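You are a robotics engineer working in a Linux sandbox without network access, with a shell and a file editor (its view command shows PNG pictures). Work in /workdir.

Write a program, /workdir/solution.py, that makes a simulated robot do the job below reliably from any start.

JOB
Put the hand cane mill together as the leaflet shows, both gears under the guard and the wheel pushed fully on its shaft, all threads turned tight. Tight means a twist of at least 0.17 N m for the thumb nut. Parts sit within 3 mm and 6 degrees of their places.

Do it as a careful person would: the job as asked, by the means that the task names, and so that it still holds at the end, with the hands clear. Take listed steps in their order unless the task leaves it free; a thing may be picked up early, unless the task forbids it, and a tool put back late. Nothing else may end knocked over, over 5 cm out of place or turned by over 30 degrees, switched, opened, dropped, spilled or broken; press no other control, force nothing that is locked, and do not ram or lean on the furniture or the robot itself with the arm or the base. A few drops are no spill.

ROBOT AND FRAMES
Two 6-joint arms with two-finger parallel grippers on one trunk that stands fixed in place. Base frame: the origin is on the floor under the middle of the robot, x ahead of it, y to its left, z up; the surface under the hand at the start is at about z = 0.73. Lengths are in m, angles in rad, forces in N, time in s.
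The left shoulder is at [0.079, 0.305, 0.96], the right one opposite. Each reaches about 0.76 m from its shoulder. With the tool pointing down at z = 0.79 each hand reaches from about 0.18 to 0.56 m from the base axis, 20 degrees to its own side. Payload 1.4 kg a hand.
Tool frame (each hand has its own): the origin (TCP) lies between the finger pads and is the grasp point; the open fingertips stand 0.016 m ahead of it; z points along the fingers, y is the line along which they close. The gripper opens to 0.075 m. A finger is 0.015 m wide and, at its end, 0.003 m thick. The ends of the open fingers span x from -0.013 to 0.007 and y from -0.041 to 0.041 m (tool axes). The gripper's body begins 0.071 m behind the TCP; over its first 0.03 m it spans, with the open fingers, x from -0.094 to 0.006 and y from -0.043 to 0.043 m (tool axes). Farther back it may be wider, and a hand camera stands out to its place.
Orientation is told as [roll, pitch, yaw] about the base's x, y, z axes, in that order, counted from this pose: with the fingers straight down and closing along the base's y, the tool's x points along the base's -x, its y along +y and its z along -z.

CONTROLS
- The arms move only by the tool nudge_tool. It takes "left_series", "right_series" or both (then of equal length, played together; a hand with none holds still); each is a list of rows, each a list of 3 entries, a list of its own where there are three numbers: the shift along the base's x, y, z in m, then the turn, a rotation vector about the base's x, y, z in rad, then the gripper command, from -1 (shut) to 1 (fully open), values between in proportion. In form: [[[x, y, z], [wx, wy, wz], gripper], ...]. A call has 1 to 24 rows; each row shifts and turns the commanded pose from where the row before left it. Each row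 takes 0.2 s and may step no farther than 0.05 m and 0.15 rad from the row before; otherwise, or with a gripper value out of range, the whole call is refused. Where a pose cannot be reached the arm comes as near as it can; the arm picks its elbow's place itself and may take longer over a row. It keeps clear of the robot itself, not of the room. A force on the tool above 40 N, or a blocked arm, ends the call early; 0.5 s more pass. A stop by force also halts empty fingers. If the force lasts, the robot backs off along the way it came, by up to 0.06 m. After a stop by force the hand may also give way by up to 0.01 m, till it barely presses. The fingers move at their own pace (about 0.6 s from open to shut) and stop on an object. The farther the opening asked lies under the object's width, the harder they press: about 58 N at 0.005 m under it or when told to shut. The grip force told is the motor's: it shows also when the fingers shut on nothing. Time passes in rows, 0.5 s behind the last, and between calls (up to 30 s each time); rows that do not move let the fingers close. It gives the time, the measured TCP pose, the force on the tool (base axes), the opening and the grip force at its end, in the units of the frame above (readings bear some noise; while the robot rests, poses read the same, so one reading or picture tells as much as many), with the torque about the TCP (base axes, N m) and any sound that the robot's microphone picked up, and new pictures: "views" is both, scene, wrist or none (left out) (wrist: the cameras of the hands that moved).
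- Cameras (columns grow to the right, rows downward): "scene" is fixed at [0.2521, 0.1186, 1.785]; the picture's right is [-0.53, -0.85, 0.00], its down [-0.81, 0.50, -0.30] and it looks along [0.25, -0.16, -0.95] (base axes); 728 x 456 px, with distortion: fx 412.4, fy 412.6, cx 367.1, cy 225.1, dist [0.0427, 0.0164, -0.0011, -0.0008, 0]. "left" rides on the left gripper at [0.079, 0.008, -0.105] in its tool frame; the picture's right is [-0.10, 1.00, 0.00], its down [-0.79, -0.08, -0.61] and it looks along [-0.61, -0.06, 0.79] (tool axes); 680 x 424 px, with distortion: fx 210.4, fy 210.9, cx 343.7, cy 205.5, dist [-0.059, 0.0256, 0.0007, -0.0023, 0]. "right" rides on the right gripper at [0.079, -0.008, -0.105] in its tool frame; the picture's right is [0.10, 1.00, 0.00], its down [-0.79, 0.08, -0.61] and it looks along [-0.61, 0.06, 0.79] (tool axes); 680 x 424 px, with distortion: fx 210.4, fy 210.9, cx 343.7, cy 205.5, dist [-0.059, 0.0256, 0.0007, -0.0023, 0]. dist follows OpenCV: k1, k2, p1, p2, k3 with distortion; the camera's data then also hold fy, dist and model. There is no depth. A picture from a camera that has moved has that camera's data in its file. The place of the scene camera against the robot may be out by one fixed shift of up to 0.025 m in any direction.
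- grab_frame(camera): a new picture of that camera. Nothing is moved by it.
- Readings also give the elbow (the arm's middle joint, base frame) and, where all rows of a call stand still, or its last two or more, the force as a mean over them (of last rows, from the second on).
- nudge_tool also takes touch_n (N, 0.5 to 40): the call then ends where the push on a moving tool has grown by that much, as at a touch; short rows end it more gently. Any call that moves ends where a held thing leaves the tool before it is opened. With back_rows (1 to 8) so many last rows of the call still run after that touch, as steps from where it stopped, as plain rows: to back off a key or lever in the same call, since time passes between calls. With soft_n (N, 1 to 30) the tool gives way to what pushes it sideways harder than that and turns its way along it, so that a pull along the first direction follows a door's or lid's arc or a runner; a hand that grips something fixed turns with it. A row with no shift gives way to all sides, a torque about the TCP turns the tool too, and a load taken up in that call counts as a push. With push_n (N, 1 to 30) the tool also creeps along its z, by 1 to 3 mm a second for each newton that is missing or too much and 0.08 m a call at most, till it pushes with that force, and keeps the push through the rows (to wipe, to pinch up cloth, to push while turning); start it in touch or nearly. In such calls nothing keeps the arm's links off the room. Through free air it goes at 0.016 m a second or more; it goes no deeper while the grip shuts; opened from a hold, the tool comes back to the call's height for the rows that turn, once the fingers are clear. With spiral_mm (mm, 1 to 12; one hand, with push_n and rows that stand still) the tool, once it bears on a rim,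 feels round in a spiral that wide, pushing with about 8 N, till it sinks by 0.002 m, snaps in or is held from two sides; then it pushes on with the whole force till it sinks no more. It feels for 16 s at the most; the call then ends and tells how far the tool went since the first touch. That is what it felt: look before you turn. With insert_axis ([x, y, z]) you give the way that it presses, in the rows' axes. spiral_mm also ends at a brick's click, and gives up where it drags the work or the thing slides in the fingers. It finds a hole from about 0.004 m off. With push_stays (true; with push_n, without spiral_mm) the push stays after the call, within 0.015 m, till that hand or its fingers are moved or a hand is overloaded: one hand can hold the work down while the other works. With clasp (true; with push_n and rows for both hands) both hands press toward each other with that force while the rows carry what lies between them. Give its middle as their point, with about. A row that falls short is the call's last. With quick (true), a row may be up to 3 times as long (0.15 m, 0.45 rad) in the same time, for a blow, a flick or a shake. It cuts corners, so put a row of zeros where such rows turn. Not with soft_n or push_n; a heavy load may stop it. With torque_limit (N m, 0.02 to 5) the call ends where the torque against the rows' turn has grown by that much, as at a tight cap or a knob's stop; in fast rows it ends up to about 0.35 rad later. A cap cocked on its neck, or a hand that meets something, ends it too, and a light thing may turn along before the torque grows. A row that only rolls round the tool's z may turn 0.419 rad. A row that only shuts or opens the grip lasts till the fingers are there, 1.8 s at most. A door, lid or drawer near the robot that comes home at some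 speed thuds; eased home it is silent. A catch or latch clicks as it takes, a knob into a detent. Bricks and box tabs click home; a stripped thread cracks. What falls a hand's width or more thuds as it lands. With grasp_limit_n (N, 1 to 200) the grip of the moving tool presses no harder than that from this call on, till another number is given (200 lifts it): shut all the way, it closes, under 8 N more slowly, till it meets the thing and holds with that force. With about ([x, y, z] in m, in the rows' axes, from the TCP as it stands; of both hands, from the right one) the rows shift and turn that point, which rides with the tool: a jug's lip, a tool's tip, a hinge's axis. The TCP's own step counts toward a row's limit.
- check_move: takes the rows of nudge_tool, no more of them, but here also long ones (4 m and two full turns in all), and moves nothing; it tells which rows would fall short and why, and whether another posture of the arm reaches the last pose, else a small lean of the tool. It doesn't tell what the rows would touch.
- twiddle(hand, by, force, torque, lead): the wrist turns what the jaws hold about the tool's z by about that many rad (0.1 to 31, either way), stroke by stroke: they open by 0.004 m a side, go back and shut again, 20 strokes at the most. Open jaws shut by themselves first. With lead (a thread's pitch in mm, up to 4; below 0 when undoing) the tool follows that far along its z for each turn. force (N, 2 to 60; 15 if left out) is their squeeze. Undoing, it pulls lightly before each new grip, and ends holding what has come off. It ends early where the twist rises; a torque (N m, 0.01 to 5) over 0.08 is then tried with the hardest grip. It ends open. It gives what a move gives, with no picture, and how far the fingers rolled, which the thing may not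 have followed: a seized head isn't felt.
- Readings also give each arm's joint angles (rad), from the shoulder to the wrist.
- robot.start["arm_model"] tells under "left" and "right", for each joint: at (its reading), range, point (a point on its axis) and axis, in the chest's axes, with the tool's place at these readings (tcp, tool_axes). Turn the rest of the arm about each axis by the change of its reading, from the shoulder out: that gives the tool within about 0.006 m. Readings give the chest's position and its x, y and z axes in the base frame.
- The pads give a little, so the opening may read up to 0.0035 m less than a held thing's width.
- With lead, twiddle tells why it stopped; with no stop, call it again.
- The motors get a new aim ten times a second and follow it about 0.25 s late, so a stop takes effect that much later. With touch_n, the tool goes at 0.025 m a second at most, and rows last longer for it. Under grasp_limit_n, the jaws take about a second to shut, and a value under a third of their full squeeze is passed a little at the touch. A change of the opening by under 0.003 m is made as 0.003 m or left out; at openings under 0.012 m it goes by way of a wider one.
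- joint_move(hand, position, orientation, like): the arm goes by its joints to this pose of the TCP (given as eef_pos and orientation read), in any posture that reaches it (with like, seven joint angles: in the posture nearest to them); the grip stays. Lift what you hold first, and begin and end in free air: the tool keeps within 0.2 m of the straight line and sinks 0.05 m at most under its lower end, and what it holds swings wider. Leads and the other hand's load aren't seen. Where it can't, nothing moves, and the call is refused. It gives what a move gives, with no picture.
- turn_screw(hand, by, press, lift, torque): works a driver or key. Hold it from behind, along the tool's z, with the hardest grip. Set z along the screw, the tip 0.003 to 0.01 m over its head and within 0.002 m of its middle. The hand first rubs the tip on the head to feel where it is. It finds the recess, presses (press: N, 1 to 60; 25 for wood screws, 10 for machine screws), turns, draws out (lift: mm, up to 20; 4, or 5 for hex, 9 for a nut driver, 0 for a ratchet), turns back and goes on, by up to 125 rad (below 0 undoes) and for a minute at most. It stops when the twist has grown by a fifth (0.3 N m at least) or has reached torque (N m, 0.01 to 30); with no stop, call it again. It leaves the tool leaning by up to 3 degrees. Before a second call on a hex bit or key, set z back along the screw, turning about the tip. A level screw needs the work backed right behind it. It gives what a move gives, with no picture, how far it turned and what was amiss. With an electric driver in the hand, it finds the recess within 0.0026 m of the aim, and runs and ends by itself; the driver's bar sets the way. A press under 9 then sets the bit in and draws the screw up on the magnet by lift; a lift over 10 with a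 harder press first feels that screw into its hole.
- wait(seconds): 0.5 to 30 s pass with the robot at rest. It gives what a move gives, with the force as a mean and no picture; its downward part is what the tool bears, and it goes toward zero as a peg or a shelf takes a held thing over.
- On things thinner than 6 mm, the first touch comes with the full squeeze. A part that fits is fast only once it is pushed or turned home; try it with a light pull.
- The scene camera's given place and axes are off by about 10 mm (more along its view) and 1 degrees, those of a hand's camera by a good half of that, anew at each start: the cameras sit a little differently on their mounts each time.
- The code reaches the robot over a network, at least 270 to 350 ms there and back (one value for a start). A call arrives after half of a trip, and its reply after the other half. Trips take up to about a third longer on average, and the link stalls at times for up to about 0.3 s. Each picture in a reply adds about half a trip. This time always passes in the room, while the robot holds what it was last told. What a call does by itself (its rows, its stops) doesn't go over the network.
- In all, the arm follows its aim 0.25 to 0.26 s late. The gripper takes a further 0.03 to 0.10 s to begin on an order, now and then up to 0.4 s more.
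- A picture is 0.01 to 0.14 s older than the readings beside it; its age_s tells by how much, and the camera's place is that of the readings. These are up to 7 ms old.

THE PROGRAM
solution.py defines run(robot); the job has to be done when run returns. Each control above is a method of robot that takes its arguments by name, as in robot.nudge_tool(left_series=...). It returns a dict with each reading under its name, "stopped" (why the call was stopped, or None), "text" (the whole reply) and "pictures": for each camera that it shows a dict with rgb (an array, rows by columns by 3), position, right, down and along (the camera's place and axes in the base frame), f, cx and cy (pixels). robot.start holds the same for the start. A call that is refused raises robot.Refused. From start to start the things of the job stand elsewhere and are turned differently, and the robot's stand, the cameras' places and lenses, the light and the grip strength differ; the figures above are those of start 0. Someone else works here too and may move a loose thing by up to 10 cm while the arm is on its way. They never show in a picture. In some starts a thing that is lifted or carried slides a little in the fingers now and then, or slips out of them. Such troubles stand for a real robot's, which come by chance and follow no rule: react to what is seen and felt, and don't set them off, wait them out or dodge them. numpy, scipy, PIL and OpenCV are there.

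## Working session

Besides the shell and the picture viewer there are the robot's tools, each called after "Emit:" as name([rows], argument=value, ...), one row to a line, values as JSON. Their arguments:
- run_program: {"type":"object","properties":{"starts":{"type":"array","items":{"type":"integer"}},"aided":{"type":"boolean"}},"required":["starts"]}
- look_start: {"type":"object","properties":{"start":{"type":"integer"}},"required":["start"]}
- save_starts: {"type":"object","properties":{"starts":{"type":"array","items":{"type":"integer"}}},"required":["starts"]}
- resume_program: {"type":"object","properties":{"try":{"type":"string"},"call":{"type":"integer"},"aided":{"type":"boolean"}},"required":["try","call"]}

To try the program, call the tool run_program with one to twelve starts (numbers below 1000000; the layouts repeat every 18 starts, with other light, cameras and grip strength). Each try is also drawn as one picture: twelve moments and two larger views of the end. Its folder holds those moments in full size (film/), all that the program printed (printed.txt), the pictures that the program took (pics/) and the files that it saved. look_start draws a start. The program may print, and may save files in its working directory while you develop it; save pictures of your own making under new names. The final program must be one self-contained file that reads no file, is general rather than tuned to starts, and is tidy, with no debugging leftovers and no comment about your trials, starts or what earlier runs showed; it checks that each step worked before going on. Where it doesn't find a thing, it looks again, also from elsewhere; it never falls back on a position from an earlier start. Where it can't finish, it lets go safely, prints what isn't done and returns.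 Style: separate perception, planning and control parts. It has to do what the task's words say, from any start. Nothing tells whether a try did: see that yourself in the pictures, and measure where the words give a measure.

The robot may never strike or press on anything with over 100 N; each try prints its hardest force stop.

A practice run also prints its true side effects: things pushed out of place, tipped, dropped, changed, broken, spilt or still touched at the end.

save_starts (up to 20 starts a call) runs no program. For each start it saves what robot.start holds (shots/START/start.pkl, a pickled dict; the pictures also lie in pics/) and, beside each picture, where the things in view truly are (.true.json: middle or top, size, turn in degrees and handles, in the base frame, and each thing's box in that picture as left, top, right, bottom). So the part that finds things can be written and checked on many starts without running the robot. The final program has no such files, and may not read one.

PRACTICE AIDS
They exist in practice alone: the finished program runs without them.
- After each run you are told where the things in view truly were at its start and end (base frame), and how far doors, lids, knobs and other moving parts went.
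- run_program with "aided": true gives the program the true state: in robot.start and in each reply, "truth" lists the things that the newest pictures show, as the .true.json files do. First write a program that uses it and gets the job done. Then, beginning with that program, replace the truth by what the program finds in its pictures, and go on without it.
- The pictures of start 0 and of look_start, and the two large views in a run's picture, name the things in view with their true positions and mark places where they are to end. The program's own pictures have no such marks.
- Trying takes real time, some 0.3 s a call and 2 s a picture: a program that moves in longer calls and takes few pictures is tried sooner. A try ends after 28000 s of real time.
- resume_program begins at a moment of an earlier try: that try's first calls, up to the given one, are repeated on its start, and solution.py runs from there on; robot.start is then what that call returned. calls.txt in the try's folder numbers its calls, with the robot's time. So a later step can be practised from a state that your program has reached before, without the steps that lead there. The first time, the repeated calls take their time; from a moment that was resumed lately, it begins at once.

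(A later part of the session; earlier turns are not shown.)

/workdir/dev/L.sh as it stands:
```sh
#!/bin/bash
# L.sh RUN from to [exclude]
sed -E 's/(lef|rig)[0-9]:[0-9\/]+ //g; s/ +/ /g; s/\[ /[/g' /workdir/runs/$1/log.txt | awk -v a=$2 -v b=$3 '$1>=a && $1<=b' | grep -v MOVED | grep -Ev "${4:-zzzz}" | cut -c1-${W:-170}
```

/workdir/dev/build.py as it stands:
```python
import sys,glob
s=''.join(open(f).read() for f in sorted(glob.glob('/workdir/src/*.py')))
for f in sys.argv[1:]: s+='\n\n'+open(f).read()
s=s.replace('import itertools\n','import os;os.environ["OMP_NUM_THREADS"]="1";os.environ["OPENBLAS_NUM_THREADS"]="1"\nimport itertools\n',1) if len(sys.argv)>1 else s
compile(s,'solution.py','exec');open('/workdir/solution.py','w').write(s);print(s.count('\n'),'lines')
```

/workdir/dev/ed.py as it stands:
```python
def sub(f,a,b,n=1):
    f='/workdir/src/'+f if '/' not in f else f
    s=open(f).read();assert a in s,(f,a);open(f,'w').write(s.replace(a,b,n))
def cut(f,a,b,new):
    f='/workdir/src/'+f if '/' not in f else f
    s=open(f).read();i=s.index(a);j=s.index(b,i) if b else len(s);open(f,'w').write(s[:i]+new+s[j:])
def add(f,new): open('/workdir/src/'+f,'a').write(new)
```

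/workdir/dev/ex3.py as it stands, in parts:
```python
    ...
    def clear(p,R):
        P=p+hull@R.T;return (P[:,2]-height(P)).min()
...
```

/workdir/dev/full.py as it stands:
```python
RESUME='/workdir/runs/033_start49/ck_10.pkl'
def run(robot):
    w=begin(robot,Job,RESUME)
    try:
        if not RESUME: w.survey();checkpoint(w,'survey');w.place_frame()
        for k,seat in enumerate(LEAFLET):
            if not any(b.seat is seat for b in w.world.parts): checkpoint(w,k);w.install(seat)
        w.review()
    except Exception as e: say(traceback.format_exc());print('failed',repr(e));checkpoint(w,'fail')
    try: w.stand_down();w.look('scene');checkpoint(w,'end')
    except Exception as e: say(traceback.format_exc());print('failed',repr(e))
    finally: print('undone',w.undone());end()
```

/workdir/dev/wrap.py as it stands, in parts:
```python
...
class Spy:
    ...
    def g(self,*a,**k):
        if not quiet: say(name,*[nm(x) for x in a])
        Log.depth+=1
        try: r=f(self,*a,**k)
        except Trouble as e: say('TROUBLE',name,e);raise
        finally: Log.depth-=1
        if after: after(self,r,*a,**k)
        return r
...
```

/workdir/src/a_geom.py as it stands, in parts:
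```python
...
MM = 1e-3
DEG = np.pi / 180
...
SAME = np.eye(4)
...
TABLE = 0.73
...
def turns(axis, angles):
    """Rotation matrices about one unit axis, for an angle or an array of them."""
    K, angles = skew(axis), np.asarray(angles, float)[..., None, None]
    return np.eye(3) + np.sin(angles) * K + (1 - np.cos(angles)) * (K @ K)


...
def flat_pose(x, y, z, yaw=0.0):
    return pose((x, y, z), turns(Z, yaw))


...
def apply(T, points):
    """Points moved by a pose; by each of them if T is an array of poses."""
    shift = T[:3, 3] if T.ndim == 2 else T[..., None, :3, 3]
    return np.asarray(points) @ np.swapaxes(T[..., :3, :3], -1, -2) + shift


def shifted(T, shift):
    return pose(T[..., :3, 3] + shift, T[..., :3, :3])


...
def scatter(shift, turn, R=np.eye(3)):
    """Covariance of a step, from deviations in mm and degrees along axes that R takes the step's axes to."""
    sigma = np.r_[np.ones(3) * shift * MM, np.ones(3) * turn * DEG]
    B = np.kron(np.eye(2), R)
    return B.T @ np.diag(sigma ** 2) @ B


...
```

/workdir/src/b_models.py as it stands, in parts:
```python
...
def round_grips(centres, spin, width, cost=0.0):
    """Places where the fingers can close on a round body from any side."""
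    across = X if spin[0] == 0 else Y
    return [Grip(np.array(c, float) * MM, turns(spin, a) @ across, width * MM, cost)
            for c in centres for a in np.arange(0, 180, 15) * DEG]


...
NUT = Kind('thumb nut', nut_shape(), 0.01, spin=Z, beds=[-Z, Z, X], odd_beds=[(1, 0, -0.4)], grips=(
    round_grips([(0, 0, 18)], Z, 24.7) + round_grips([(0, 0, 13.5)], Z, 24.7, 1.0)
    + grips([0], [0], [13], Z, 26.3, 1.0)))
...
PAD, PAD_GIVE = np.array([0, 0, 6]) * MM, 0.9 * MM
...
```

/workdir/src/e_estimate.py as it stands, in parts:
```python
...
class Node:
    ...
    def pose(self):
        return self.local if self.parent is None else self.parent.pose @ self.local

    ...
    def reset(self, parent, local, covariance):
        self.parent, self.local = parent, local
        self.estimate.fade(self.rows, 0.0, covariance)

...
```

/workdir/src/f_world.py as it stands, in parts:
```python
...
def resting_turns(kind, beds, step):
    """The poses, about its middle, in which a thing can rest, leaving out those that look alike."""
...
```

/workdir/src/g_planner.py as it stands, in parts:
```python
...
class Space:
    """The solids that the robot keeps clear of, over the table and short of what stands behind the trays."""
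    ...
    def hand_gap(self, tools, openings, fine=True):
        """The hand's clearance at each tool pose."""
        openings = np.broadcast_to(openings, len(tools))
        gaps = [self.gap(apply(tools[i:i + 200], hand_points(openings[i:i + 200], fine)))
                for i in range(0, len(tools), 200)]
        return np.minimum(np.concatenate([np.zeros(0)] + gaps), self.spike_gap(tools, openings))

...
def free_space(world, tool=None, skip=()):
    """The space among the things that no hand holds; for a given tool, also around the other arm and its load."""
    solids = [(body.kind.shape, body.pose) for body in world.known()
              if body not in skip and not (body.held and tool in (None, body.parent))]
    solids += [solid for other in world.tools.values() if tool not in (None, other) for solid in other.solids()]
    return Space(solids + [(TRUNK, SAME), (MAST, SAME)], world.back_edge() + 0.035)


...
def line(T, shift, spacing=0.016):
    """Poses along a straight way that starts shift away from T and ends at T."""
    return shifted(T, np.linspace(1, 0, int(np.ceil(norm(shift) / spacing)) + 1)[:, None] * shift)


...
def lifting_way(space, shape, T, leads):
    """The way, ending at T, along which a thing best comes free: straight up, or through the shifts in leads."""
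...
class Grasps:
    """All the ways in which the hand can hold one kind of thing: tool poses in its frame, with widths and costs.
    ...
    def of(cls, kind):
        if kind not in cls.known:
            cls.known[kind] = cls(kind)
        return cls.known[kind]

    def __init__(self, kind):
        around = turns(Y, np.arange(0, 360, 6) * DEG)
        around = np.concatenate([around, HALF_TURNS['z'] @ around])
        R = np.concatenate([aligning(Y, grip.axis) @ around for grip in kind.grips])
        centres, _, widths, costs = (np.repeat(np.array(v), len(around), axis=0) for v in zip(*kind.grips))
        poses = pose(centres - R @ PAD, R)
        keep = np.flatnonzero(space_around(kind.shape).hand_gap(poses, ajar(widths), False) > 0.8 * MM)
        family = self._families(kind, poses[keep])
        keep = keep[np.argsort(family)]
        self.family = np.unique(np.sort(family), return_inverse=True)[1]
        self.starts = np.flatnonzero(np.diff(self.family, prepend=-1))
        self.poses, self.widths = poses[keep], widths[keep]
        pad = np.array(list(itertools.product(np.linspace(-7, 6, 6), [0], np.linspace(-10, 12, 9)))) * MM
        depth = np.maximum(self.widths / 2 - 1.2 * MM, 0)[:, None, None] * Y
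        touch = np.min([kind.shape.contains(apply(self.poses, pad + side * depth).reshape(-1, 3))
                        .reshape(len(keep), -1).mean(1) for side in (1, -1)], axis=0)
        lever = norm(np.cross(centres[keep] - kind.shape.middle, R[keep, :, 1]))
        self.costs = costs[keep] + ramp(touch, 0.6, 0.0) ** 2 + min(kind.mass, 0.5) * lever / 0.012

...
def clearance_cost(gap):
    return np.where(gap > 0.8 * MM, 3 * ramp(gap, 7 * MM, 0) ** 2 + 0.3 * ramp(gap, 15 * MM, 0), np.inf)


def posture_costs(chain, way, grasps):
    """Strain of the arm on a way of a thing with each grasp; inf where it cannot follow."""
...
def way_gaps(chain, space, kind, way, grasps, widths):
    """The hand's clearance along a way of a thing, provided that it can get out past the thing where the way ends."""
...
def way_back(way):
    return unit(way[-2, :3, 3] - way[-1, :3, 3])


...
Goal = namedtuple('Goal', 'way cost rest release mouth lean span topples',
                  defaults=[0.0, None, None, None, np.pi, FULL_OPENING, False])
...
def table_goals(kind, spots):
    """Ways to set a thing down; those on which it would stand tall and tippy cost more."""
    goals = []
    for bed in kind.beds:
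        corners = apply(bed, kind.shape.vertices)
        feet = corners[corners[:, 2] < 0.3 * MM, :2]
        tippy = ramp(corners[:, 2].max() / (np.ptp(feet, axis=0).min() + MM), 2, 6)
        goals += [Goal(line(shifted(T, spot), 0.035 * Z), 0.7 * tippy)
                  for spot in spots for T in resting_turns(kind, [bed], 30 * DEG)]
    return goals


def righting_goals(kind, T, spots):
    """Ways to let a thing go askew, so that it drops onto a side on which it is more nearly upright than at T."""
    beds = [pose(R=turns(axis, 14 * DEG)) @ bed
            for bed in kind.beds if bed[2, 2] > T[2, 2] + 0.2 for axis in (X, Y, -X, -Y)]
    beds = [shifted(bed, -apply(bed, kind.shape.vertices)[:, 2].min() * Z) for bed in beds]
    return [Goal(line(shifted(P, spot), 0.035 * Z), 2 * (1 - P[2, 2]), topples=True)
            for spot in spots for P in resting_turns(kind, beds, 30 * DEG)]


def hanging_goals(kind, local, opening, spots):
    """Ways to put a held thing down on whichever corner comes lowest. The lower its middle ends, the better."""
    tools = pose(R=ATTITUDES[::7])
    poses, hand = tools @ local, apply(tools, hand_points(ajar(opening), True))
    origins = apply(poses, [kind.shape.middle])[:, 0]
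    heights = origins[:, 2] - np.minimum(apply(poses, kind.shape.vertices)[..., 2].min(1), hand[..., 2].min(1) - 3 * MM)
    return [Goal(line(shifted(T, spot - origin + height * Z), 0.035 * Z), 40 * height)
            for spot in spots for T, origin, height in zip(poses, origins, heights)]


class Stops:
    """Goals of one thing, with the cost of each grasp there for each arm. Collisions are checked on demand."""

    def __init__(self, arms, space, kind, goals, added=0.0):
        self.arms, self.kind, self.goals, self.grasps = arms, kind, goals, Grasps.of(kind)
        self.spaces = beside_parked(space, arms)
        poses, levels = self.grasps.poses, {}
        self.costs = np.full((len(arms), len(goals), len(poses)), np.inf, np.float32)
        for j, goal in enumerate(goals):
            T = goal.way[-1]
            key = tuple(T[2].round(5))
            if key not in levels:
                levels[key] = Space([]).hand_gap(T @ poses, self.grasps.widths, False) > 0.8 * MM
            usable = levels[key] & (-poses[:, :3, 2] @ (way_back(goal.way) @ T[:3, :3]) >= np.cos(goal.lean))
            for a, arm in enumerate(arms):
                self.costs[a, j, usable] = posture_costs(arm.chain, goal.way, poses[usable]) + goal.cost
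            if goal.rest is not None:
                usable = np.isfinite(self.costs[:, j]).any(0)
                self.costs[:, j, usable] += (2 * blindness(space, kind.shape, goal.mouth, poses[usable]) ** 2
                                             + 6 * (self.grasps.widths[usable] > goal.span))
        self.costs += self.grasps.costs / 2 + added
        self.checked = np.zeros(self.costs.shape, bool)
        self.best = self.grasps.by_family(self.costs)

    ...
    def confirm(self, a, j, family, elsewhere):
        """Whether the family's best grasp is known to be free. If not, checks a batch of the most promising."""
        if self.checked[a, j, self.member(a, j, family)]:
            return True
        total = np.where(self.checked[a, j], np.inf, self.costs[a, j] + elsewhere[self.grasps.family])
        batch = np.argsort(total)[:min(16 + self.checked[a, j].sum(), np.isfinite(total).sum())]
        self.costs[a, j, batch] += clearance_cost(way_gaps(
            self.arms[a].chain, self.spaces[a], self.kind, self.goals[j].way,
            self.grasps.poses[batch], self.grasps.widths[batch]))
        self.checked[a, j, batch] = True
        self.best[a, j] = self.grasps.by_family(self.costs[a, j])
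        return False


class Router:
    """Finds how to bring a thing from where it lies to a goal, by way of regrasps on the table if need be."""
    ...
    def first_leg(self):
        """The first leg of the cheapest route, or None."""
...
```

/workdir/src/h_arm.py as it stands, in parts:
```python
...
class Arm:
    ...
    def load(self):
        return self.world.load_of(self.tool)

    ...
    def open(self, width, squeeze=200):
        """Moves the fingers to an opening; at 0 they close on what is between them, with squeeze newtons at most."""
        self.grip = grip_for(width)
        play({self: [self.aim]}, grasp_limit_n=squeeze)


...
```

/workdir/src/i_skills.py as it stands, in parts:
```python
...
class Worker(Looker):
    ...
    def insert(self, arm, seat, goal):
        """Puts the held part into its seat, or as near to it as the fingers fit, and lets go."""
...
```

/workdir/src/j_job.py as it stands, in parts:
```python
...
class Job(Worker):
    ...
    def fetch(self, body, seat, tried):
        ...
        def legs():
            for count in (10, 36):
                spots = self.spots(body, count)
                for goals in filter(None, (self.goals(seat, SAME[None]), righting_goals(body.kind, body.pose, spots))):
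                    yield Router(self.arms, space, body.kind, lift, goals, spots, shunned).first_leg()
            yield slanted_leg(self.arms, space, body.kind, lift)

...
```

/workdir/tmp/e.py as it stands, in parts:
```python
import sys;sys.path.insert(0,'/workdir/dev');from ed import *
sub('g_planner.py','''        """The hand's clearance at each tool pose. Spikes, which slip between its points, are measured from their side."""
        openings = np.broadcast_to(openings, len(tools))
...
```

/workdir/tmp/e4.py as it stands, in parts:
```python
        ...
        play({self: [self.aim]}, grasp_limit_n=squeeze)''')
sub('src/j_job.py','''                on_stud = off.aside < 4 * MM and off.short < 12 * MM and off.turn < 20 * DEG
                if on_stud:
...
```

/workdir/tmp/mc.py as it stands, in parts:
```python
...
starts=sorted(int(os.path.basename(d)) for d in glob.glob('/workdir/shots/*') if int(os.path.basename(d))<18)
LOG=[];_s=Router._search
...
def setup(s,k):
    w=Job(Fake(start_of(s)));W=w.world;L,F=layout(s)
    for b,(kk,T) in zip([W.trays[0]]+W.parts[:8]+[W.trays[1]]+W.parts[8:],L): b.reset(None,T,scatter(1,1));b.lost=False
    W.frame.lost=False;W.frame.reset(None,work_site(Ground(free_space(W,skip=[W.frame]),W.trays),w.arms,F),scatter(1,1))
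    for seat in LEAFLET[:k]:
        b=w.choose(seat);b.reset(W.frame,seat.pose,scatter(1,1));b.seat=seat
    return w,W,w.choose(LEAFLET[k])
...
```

```bash
cd /workdir && cat > tmp/tilt.py <<'E'
exec(open('/workdir/dev/load.py').read())
G=Grasps.of(NUT);P=G.poses
sel=np.flatnonzero((abs(P[:,1,1])>.999))
def rng_(T,name):
    T=shifted(T,TABLE*Z);g=Space([]).hand_gap(T@P[sel],G.widths[sel])
    c=(P[sel]@pose(PAD))[:,2,3]*1e3;ang=np.arctan2(P[sel,0,2],-P[sel,2,2])/DEG;hand=np.sign(P[sel,1,1])
    for z in np.unique(c.round(1)):
        for h in (1,-1):
            m=(abs(c-z)<.1)&(hand==h)&(g>.8*MM);o=np.argsort(ang[m])
            print(name,z,h,' '.join('%.0f:%.0f'%(a,b*1e3) for a,b in zip(ang[m][o],g[m][o])))
def bed(a):
    T=pose(R=turns(Y,a*DEG));return shifted(T,-apply(T,NUT.shape.vertices)[:,2].min()*Z)
for a in (0,14,22,90,104,120,180): rng_(bed(a),a)
E
python tmp/tilt.py | cut -c1-200
```

```text
0 13.5 1 -36:4 -30:4 -24:4 -18:4 -12:4 -6:4 0:4 6:4 12:3 18:3 24:2 30:2 36:2 42:2 48:2
0 13.5 -1 -48:2 -42:2 -36:2 -30:2 -24:2 -18:3 -12:3 -6:4 -0:4 6:4 12:4 18:4 24:4 30:4 36:4
0 18.0 1 -36:9 -30:9 -24:9 -18:9 -12:9 -6:9 0:9 6:8 12:8 18:7 24:7 30:7 36:7 42:7 48:7
0 18.0 -1 -48:7 -42:7 -36:7 -30:7 -24:7 -18:7 -12:8 -6:8 -0:9 6:9 12:9 18:9 24:9 30:9 36:9
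14 13.5 1 -24:4 -18:6 -12:6 -6:6 0:6 6:6 12:6 18:6 24:5 30:4 36:4 42:4 48:4 54:4 60:4
14 13.5 -1 -30:4 -24:4 -18:4 -12:4 -6:4 -0:5 6:5 12:6 18:6 24:6 30:6 36:6 42:6 48:6
14 18.0 1 -24:8 -18:10 -12:10 -6:10 0:10 6:10 12:10 18:10 24:9 30:9 36:8 42:8 48:8 54:8 60:8
14 18.0 -1 -36:4 -30:8 -24:8 -18:8 -12:8 -6:9 -0:9 6:9 12:10 18:10 24:10 30:10 36:10 42:10 48:10 54:4
22 13.5 1 -12:6 -6:6 0:6 6:6 12:6 18:6 24:6 30:6 36:5 42:5 48:4 54:4 60:4 66:4
22 13.5 -1 -24:4 -18:4 -12:4 -6:4 -0:5 6:5 12:5 18:6 24:6 30:6 36:6 42:6 48:6 54:6 60:4
22 18.0 1 -18:5 -12:11 -6:10 0:10 6:10 12:10 18:10 24:10 30:10 36:9 42:9 48:8 54:8 60:8 66:8 72:4
22 18.0 -1 -24:8 -18:8 -12:8 -6:8 -0:9 6:9 12:10 18:10 24:11 30:10 36:10 42:10 48:10 54:10 60:8
90 13.5 1 54:3 60:3 66:3 72:3 78:3 84:3 90:3 96:3 102:2 108:2 114:1 120:1 126:1 132:1 138:1
90 13.5 -1 42:1 48:1 54:1 60:1 66:1 72:2 78:2 84:3 90:3 96:3 102:3 108:3 114:3 120:3 126:3
90 18.0 1 54:3 60:3 66:3 72:3 78:3 84:3 90:3 96:3 102:2 108:2 114:1 120:1 126:1 132:1 138:1
90 18.0 -1 42:1 48:1 54:1 60:1 66:1 72:2 78:2 84:3 90:3 96:3 102:3 108:3 114:3 120:3 126:3
104 13.5 1 66:4 72:6 78:6 84:6 90:6 96:6 102:6 108:6 114:5 120:4 126:4 132:4 138:4 144:4 150:4
104 13.5 -1 60:4 66:4 72:4 78:4 84:4 90:5 96:5 102:6 108:6 114:6 120:6 126:6 132:6 138:6
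104 18.0 1 66:3 72:5 78:5 84:5 90:5 96:5 102:5 108:5 114:4 120:3 126:3 132:3 138:3 144:3 150:3
104 18.0 -1 60:3 66:3 72:3 78:3 84:3 90:4 96:4 102:5 108:5 114:5 120:5 126:5 132:5 138:5
120 13.5 1 84:8 90:8 96:8 102:8 108:8 114:8 120:8 126:7 132:7 138:6 144:6 150:6 156:6 162:6 168:6
120 13.5 -1 72:6 78:6 84:6 90:6 96:6 102:6 108:7 114:7 120:8 126:8 132:8 138:8 144:8 150:8 156:8
120 18.0 1 84:6 90:6 96:5 102:5 108:5 114:6 120:6 126:5 132:5 138:4 144:4 150:4 156:3 162:3 168:4
120 18.0 -1 72:4 78:3 84:3 90:4 96:4 102:4 108:5 114:5 120:6 126:6 132:5 138:5 144:5 150:6 156:6
180 13.5 1 -174:3 -168:3 -162:2 -156:2 -150:2 -144:1 -138:1 -132:2 144:4 150:4 156:3 162:3 168:3 174:4 180:4
180 13.5 -1 -174:4 -168:3 -162:3 -156:3 -150:4 -144:4 132:2 138:1 144:1 150:2 156:2 162:2 168:3 174:3 180:4
180 18.0 1 
180 18.0 -1 
```

```bash
cd /workdir && sed -n 82,99p src/b_models.py && python - <<'E'
import sys;sys.path.insert(0,'/workdir/dev')
from ed import *
sub('j_job.py','''            for count in (10, 36):
                spots = self.spots(body, count)
                for goals in filter(None, (self.goals(seat, SAME[None]), righting_goals(body.kind, body.pose, spots))):
                    yield Router(self.arms, space, body.kind, lift, goals, spots, shunned).first_leg()
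''','''            ways_in, few = self.goals(seat, SAME[None]), self.spots(body)
            for goals, spots in ((ways_in, few), (ways_in, self.spots(body, 36)),
                                 (righting_goals(body.kind, body.pose, few), few)):
                yield goals and Router(self.arms, space, body.kind, lift, goals, spots, shunned).first_leg()
''')
E
```

```text
        cuts = [box(92.5, 103.5, -45.7, -34.7, 6, 21.7)]
    return Shape(painted(WHITE, basin(150, 165.1, 11.2, 4, 6, 13.1)) + painted(WOOD, wood), cuts, step=2.5)


Grip = namedtuple('Grip', 'centre axis width cost')


def grips(xs, ys, zs, axis, width, cost=0.0):
    """Places where the fingers can close along axis, on a grid of centres."""
    return [Grip(np.array(c, float) * MM, axis, width * MM, cost) for c in itertools.product(xs, ys, zs)]


def round_grips(centres, spin, width, cost=0.0):
    """Places where the fingers can close on a round body from any side."""
    across = X if spin[0] == 0 else Y
    return [Grip(np.array(c, float) * MM, turns(spin, a) @ across, width * MM, cost)
            for c in centres for a in np.arange(0, 180, 15) * DEG]
```

```bash
cd /workdir && grep -n "\.grips" src/*.py; python - <<'E'
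import sys;sys.path.insert(0,'/workdir/dev')
from ed import *
sub('b_models.py',"Grip = namedtuple('Grip', 'centre axis width cost')","# The fingers close along axis on the centre, which lies shallow nearer to their tips than the middle of the pads.\nGrip = namedtuple('Grip', 'centre axis width cost shallow', defaults=[0.0])")
sub('b_models.py',"def round_grips(centres, spin, width, cost=0.0):","def round_grips(centres, spin, width, cost=0.0, shallow=0.0):")
sub('b_models.py',"turns(spin, a) @ across, width * MM, cost)","turns(spin, a) @ across, width * MM, cost, shallow * MM)")
sub('b_models.py',"round_grips([(0, 0, 13.5)], Z, 24.7, 1.0)","round_grips([(0, 0, 18)], Z, 24.7, 1.0, shallow=4.5)")
sub('g_planner.py',"""        centres, _, widths, costs = (np.repeat(np.array(v), len(around), axis=0) for v in zip(*kind.grips))
        poses = pose(centres - R @ PAD, R)
""","""        centres, _, widths, costs, shallow = (np.repeat(np.array(v), len(around), axis=0) for v in zip(*kind.grips))
        poses = pose(centres - R @ PAD - shallow[:, None] * R[..., 2], R)
""")
E
(SAME=0 python tmp/mc.py 5 150 "[10,11]" > tmp/mc1.txt 2>&1 &  SAME=0 python tmp/mc.py 6 150 "[10,11]" > tmp/mc2.txt 2>&1; wait); cat tmp/mc?.txt | awk '{print $6,$1}' | sort | uniq -c | awk '{printf "%s:%s x%s; ",$2,$3,$1}'; tail -3 tmp/mc1.txt
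```

```text
src/b_models.py:105:        self.name, self.shape, self.mass, self.grips, self.spin = name, shape, mass, grips, spin
src/g_planner.py:255:        R = np.concatenate([aligning(Y, grip.axis) @ around for grip in kind.grips])
src/g_planner.py:256:        centres, _, widths, costs = (np.repeat(np.array(v), len(around), axis=0) for v in zip(*kind.grips))
0:ok:L0 x3; 0:ok:L1 x1; 0:ok:R1 x5; 0:ok:RL4 x15; 1:ok:LL12 x2; 1:ok:LL14 x1; 1:ok:RL15 x1; 1:ok:RR12 x1; 1:right:L6 x8; 1:right:L8 x1; 1:right:R6 x10; 2:ok:LLL15 x1; 2:ok:LLR15 x1; 2:ok:LRL14 x5; 2:ok:LRL15 x3; 2:ok:LRR14 x2; 2:ok:RLL14 x3; 2:ok:RLL15 x3; 2:ok:RLR15 x2; 2:ok:RRL16 x1; 3:ok:LL5 x2; 3:ok:LL6 x3; 3:ok:LR6 x1; 3:ok:LRL14 x3; 3:ok:LRR14 x2; 3:ok:RL5 x1; 3:ok:RL6 x2; 3:ok:RL7 x1; 3:ok:RLL14 x6; 3:ok:RLL16 x1; 3:ok:RLR14 x2; 3:ok:RRL15 x1; ok:LRL14 14 11 thumb nut 2 [423. 545.] table t4
ok:RL4 14 10 thumb nut 0 [ 423. -185.] table t2
ok:RLL14 17 10 thumb nut 2 [ 502. -305.] tray t6
```

```bash
cd /workdir && python - <<'E'
import sys;sys.path.insert(0,'/workdir/dev')
from ed import *
s=open('/workdir/src/g_planner.py').read()
a=s.index("    beds = [pose(R=turns(axis, 14 * DEG)) @ bed");b=s.index("def hanging_goals")
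s=s[:a]+'''    goals = []
    for bed, axis in itertools.product(kind.beds, (X, Y, -X, -Y)):
        if bed[2, 2] > T[2, 2] + 0.2:
            askew = pose(R=turns(axis, 15 * DEG)) @ bed
            askew[2, 3] -= apply(askew, kind.shape.vertices)[:, 2].min()
            goals += [Goal(line(shifted(P, spot), 0.035 * Z), 1 - bed[2, 2], topples=True)
                      for spot in spots for P in resting_turns(kind, [askew], 30 * DEG)]
    return goals


'''+s[b:]
open('/workdir/src/g_planner.py','w').write(s)
sub('j_job.py','''            for goals, spots in ((ways_in, few), (ways_in, self.spots(body, 36)),
                                 (righting_goals(body.kind, body.pose, few), few)):
''','''            ways_up = righting_goals(NUT, body.pose, few) if body.kind is NUT else []
            for goals, spots in ((ways_up, few), (ways_in, few), (ways_in, self.spots(body, 36))):
''')
E
(SAME=0 python tmp/mc.py 5 120 "[10,11]" > tmp/mc1.txt 2>&1 &  SAME=0 python tmp/mc.py 6 120 "[10,11]" > tmp/mc2.txt 2>&1; wait); cat tmp/mc?.txt | awk '{print $6,$1}' | sort | uniq -c | awk '{printf "%s:%s x%s; ",$2,$3,$1}'; tail -3 tmp/mc1.txt
```

```text
0:ok:L0 x2; 0:ok:R1 x2; 0:ok:RL4 x6; 1:right:L4 x2; 1:right:L5 x1; 1:right:L6 x1; 1:right:L8 x1; 1:right:R4 x2; 1:right:R8 x1; 2:ok:LLL15 x1; 2:ok:LRL14 x2; 2:ok:LRR14 x1; 2:ok:RLR15 x1; 2:ok:RR8 x2; 3:ok:LRR14 x1; 3:right:L1 x1; 3:right:L2 x2; 3:right:R1 x1; 3:right:R2 x3; 3:right:R4 x1; ok:RL4 13 10 thumb nut 0 [ 453. -372.] table t3
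ok:RL4 11 10 thumb nut 0 [ 526. -338.] tray t3
ok:RLR15 0 10 thumb nut 2 [ 523. -519.] tray t29
```

```bash
cd /workdir && cat > tmp/dbg.py <<'E'
import sys;sys.argv=['x','1','0']
__name__='x'
exec(open('/workdir/tmp/mc.py').read())
w,W,b=setup(13,10)
G=Grasps.of(NUT)
for yaw in (0,90,180,270):
    T=flat_pose(.36,-.15,TABLE+.0003,yaw*DEG)@NUT.beds[2];b.reset(None,T,scatter(1,1))
    sp=free_space(W,skip=[b]);lift=lifting_way(sp,b.kind.shape,b.pose,[]);few=w.spots(b);g=righting_goals(NUT,T,few)
    t=time.time();r=Router(w.arms,sp,NUT,lift,g,few);LOG.clear()
    f1=np.isfinite(r.first.best).any((0,1));f2=np.isfinite(r.last.best).any((0,1))
    def ang(f): P=G.poses[G.starts[f]];return sorted(set((np.arccos(-P[:,2,2])/DEG).round().astype(int).tolist()))
    print(yaw,len(g),ang(f1),ang(f2),ang(f1&f2));leg=r.first_leg();print(LOG,time.time()-t)
E
python tmp/dbg.py
```

```text
0 480 [60, 66, 72, 78, 84, 90, 96, 102, 108, 114, 120, 126, 132, 138] [0, 6, 12, 18, 24, 30, 36, 42, 48, 54, 60, 66] [60, 66]
[('R', np.float32(2.8076468))] 8.049184083938599
90 480 [42, 48, 54, 60, 66, 72, 78, 84, 90, 96, 102, 108, 114, 120, 126, 132, 138] [0, 6, 12, 18, 24, 30, 36, 42, 48, 54, 60, 66] [42, 48, 54, 60, 66]
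[('L', np.float32(3.1390948))] 5.70514178276062
180 480 [42, 48, 54, 60, 66, 72, 78, 84, 90, 96, 102, 108, 114, 120] [0, 6, 12, 18, 24, 30, 36, 42, 48, 54, 60, 66] [42, 48, 54, 60, 66]
[('L', np.float32(2.914526))] 11.77384638786316
270 480 [42, 48, 54, 60, 66, 72, 78, 84, 90, 96, 102, 108, 114, 120, 126, 132, 138] [0, 6, 12, 18, 24, 30, 36, 42, 48, 54, 60, 66] [42, 48, 54, 60, 66]
[('R', np.float32(1.8736725))] 11.761448383331299
```

```bash
cd /workdir && python - <<'E'
import sys;sys.path.insert(0,'/workdir/dev')
from ed import *
sub('g_planner.py','''        poses, levels = self.grasps.poses, {}
''','''        poses, levels, self.floor_costs = self.grasps.poses, {}, []
''')
sub('g_planner.py','''                levels[key] = Space([]).hand_gap(T @ poses, self.grasps.widths, False) > 0.8 * MM
            usable = levels[key] & (-poses[:, :3, 2] @ (way_back(goal.way) @ T[:3, :3]) >= np.cos(goal.lean))
            for a, arm in enumerate(arms):
                self.costs[a, j, usable] = posture_costs(arm.chain, goal.way, poses[usable]) + goal.cost
''','''                levels[key] = clearance_cost(Space([]).hand_gap(T @ poses, self.grasps.widths, False))
            self.floor_costs.append(levels[key])
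            usable = (levels[key] < np.inf) & (-poses[:, :3, 2] @ (way_back(goal.way) @ T[:3, :3]) >= np.cos(goal.lean))
            for a, arm in enumerate(arms):
                self.costs[a, j, usable] = posture_costs(arm.chain, goal.way, poses[usable]) + goal.cost
            self.costs[:, j] += levels[key]
''')
sub('g_planner.py','''        self.costs[a, j, batch] += clearance_cost(way_gaps(
            self.arms[a].chain, self.spaces[a], self.kind, self.goals[j].way,
            self.grasps.poses[batch], self.grasps.widths[batch]))
''','''        gaps = way_gaps(self.arms[a].chain, self.spaces[a], self.kind, self.goals[j].way,
                        self.grasps.poses[batch], self.grasps.widths[batch])
        self.costs[a, j, batch] += clearance_cost(gaps) - self.floor_costs[j][batch]
''')
sub('g_planner.py','''Collisions are checked on demand."""''','''Only the table is checked at once."""''')
E
python tmp/dbg.py | grep float;  (SAME=0 python tmp/mc.py 5 120 "[10,11]" > tmp/mc1.txt 2>&1 &  SAME=0 python tmp/mc.py 6 120 "[10,11]" > tmp/mc2.txt 2>&1; wait); cat tmp/mc?.txt | awk '{print $6,$1}' | sort | uniq -c | awk '{printf "%s:%s x%s; ",$2,$3,$1}'; tail -3 tmp/mc1.txt
```

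```text
[('R', np.float32(2.8076468))] 2.119493246078491
[('L', np.float32(3.1390948))] 1.296011209487915
[('L', np.float32(2.914526))] 1.7325186729431152
[('R', np.float32(1.8736725))] 1.608945608139038
0:ok:L0 x2; 0:ok:R1 x4; 0:ok:RL4 x10; 1:right:L4 x4; 1:right:L5 x2; 1:right:L6 x1; 1:right:L8 x3; 1:right:R4 x5; 1:right:R8 x1; 2:ok:LL8 x6; 2:ok:LL9 x3; 2:ok:RR8 x6; 3:ok:LL8 x1; 3:right:L1 x3; 3:right:L2 x4; 3:right:R1 x1; 3:right:R2 x4; 3:right:R3 x2; 3:right:R4 x1; ok:RR8 17 10 thumb nut 2 [ 528. -399.] tray t6
right:R4 0 10 thumb nut 1 [ 440. -408.] tray t5
right:L4 1 11 thumb nut 1 [438. 383.] tray t4
```

```bash
cd /workdir && python dev/build.py dev/wrap.py dev/full.py
```

```text
3229 lines
```

Emit:
resume_program(try="033_start49", call=768, aided=true)

```text
start 49: the program ran to its end; ended at 3104 s after 830 calls; force stops 0; side effects: none; picture: runs/035_start49/film.png
truly, at the start (base frame, m): cane mill frame middle [0.503, 0.094, 0.809], turned 75.0 degrees; juice pan middle [0.685, 0.505, 0.746], turned -90.0 degrees; half bearing middle [0.559, 0.255, 0.742], turned -147.0 degrees; double bearing middle [0.492, 0.405, 0.759], turned -90.0 degrees; half bearing middle [0.492, 0.47, 0.748], turned -90.0 degrees; half bearing middle [0.481, -0.09, 0.748], turned -92.0 degrees; double bearing middle [0.479, -0.155, 0.759], turned -92.0 degrees; half bearing middle [0.477, -0.22, 0.748], turned -92.0 degrees; short roller middle [0.571, 0.486, 0.767], turned 180.0 degrees; long roller middle [0.557, -0.185, 0.767], turned 178.0 degrees; gear guard middle [0.7, 0.368, 0.808], turned -90.0 degrees; mill top plate middle [0.668, -0.281, 0.747], turned -2.0 degrees; hand wheel middle [0.677, -0.138, 0.765], turned 58.0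 degrees; feed chute middle [0.705, 0.281, 0.749], turned 75.0 degrees; thumb nut middle [0.492, 0.535, 0.749], turned -90.0 degrees; thumb nut middle [0.475, -0.285, 0.749], turned -92.0 degrees
truly, at the end (base frame, m): cane mill frame middle [0.343, 0.09, 0.809], turned -41.0 degrees; juice pan middle [0.341, 0.091, 0.756], turned -41.0 degrees; half bearing middle [0.303, 0.126, 0.784], turned -41.0 degrees; double bearing middle [0.303, 0.126, 0.819], turned -41.0 degrees; half bearing middle [0.303, 0.126, 0.854], turned -41.0 degrees; double bearing middle [0.383, 0.056, 0.819], turned -41.0 degrees; short roller middle [0.338, 0.096, 0.796], turned -131.0 degrees; long roller middle [0.348, 0.087, 0.842], turned -131.0 degrees; gear guard middle [0.285, 0.142, 0.818], turned -41.0 degrees; mill top plate middle [0.343, 0.091, 0.878], turned 139.0 degrees; hand wheel middle [0.415, 0.028, 0.842], turned 49.0 degrees; feed chute middle [0.303, 0.045, 0.785], turned -41.0 degrees; thumb nut middle [0.287, 0.107, 0.888], turned 169.0 degrees; thumb nut middle [0.399, 0.074, 0.888], turned -99.0 degrees; first mill tray middle [0.605, 0.44, 0.749], turned -90.0 degrees; scrap tray middle [0.038, -0.723, 0.731], turned -88.0 degrees
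Trying again: the thumb nut is not where it was.
Trying again: there is no way to bring the thumb nut to its seat.
undone []
```

```bash
cd /workdir; dev/L.sh 035_start49 764 1120 '^[0-9]+ +>|look |inspect|search|adopt| -> |get_free|clear_way|= False|withdraw|close_on|let_go|set_down' | head -70
```

```text
764 TRUTH jui[-2 -1 26]t0 dou[-54 1 89]t0 hal[-53 0 124]t180 hal[52 1 54]t0 dou[52 1 89]t0 hal[52 1 124]t180 sho[-5 1 66]t90 lon[6 0 112]t90 top[-1 1 148]t0 F[0.343, 0.09
764 CHECKPOINT 10 call 764 t 0 cpu 1
764 install thumb nut
764 fetch thumb_nut14 thumb nut 
764 route inf
764 route RL 3.9
764 pick thumb_nut14 right w25 g[0. -0. 24.] z[0 0 -100] to [330. -60. 730.] 
765 !! nudge_tool None ['left hand out of reach, approached as far as the arm can: row 6 (row 6: joint 4 at its end (1 is at the shoulder); short by 0.005 m and 0.017 rad
771 TROUBLE pick the thumb nut is not where it was
771 TROUBLE fetch the thumb nut is not where it was
771 recover 
771 locate thumb_nut14
776 fetch thumb_nut14 thumb nut 
776 route inf
776 route inf
776 route inf
776 route inf
776 route inf
776 route inf
776 TROUBLE fetch there is no way to bring the thumb nut to its seat
776 recover 
776 locate thumb_nut14
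780 fetch thumb_nut14 thumb nut 
780 route R 3.8
780 pick thumb_nut14 right w25 g[1.4 -5.1 8.9] z[-13 48 87] to [331.7 -69.4 748.6] 
796 deliver right thumb nut 
811 locate thumb_nut14
819 fetch thumb_nut14 thumb nut 
819 route inf
819 route LL 7.9
819 pick thumb_nut14 left w25 g[-10.4 0. 16.9] z[99 0 10] to [341.7 337. 742.2] 
834 deliver left thumb nut 
847 fetch thumb_nut14 thumb nut 
847 route L 2.6
847 pick thumb_nut14 left w25 g[-9.1 0. 23.2] z[87 0 -50] to [340. -170. 732.] 
862 deliver left thumb nut 
875 locate thumb_nut14
883 fetch thumb_nut14 thumb nut 
883 route inf
883 route RL 4.0
883 pick thumb_nut14 right w25 g[-0. 0. 24.] z[0 0 -100] to [330. -60. 730.] 
897 deliver right thumb nut 
909 fetch thumb_nut14 thumb nut 
909 route L 0.7
909 pick thumb_nut14 left w25 g[0. -0. 24.] z[0 0 -100] seat 
927 deliver left thumb nut 
927 insert left thumb nut 
934 _enter left thumb nut 
945 finish thumb_nut14 thumb nut
945 examine thumb_nut14 thumb nut
946 OFF [-0.1 1.2 4.7] 0.5
946 tighten thumb_nut14 thumb nut
```

```bash
cd /workdir && sed -i "s#^RESUME=.*#RESUME=None#" dev/full.py; python dev/build.py dev/wrap.py dev/full.py; cp -r src old/src_ctx17b
```

```text
3229 lines
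```

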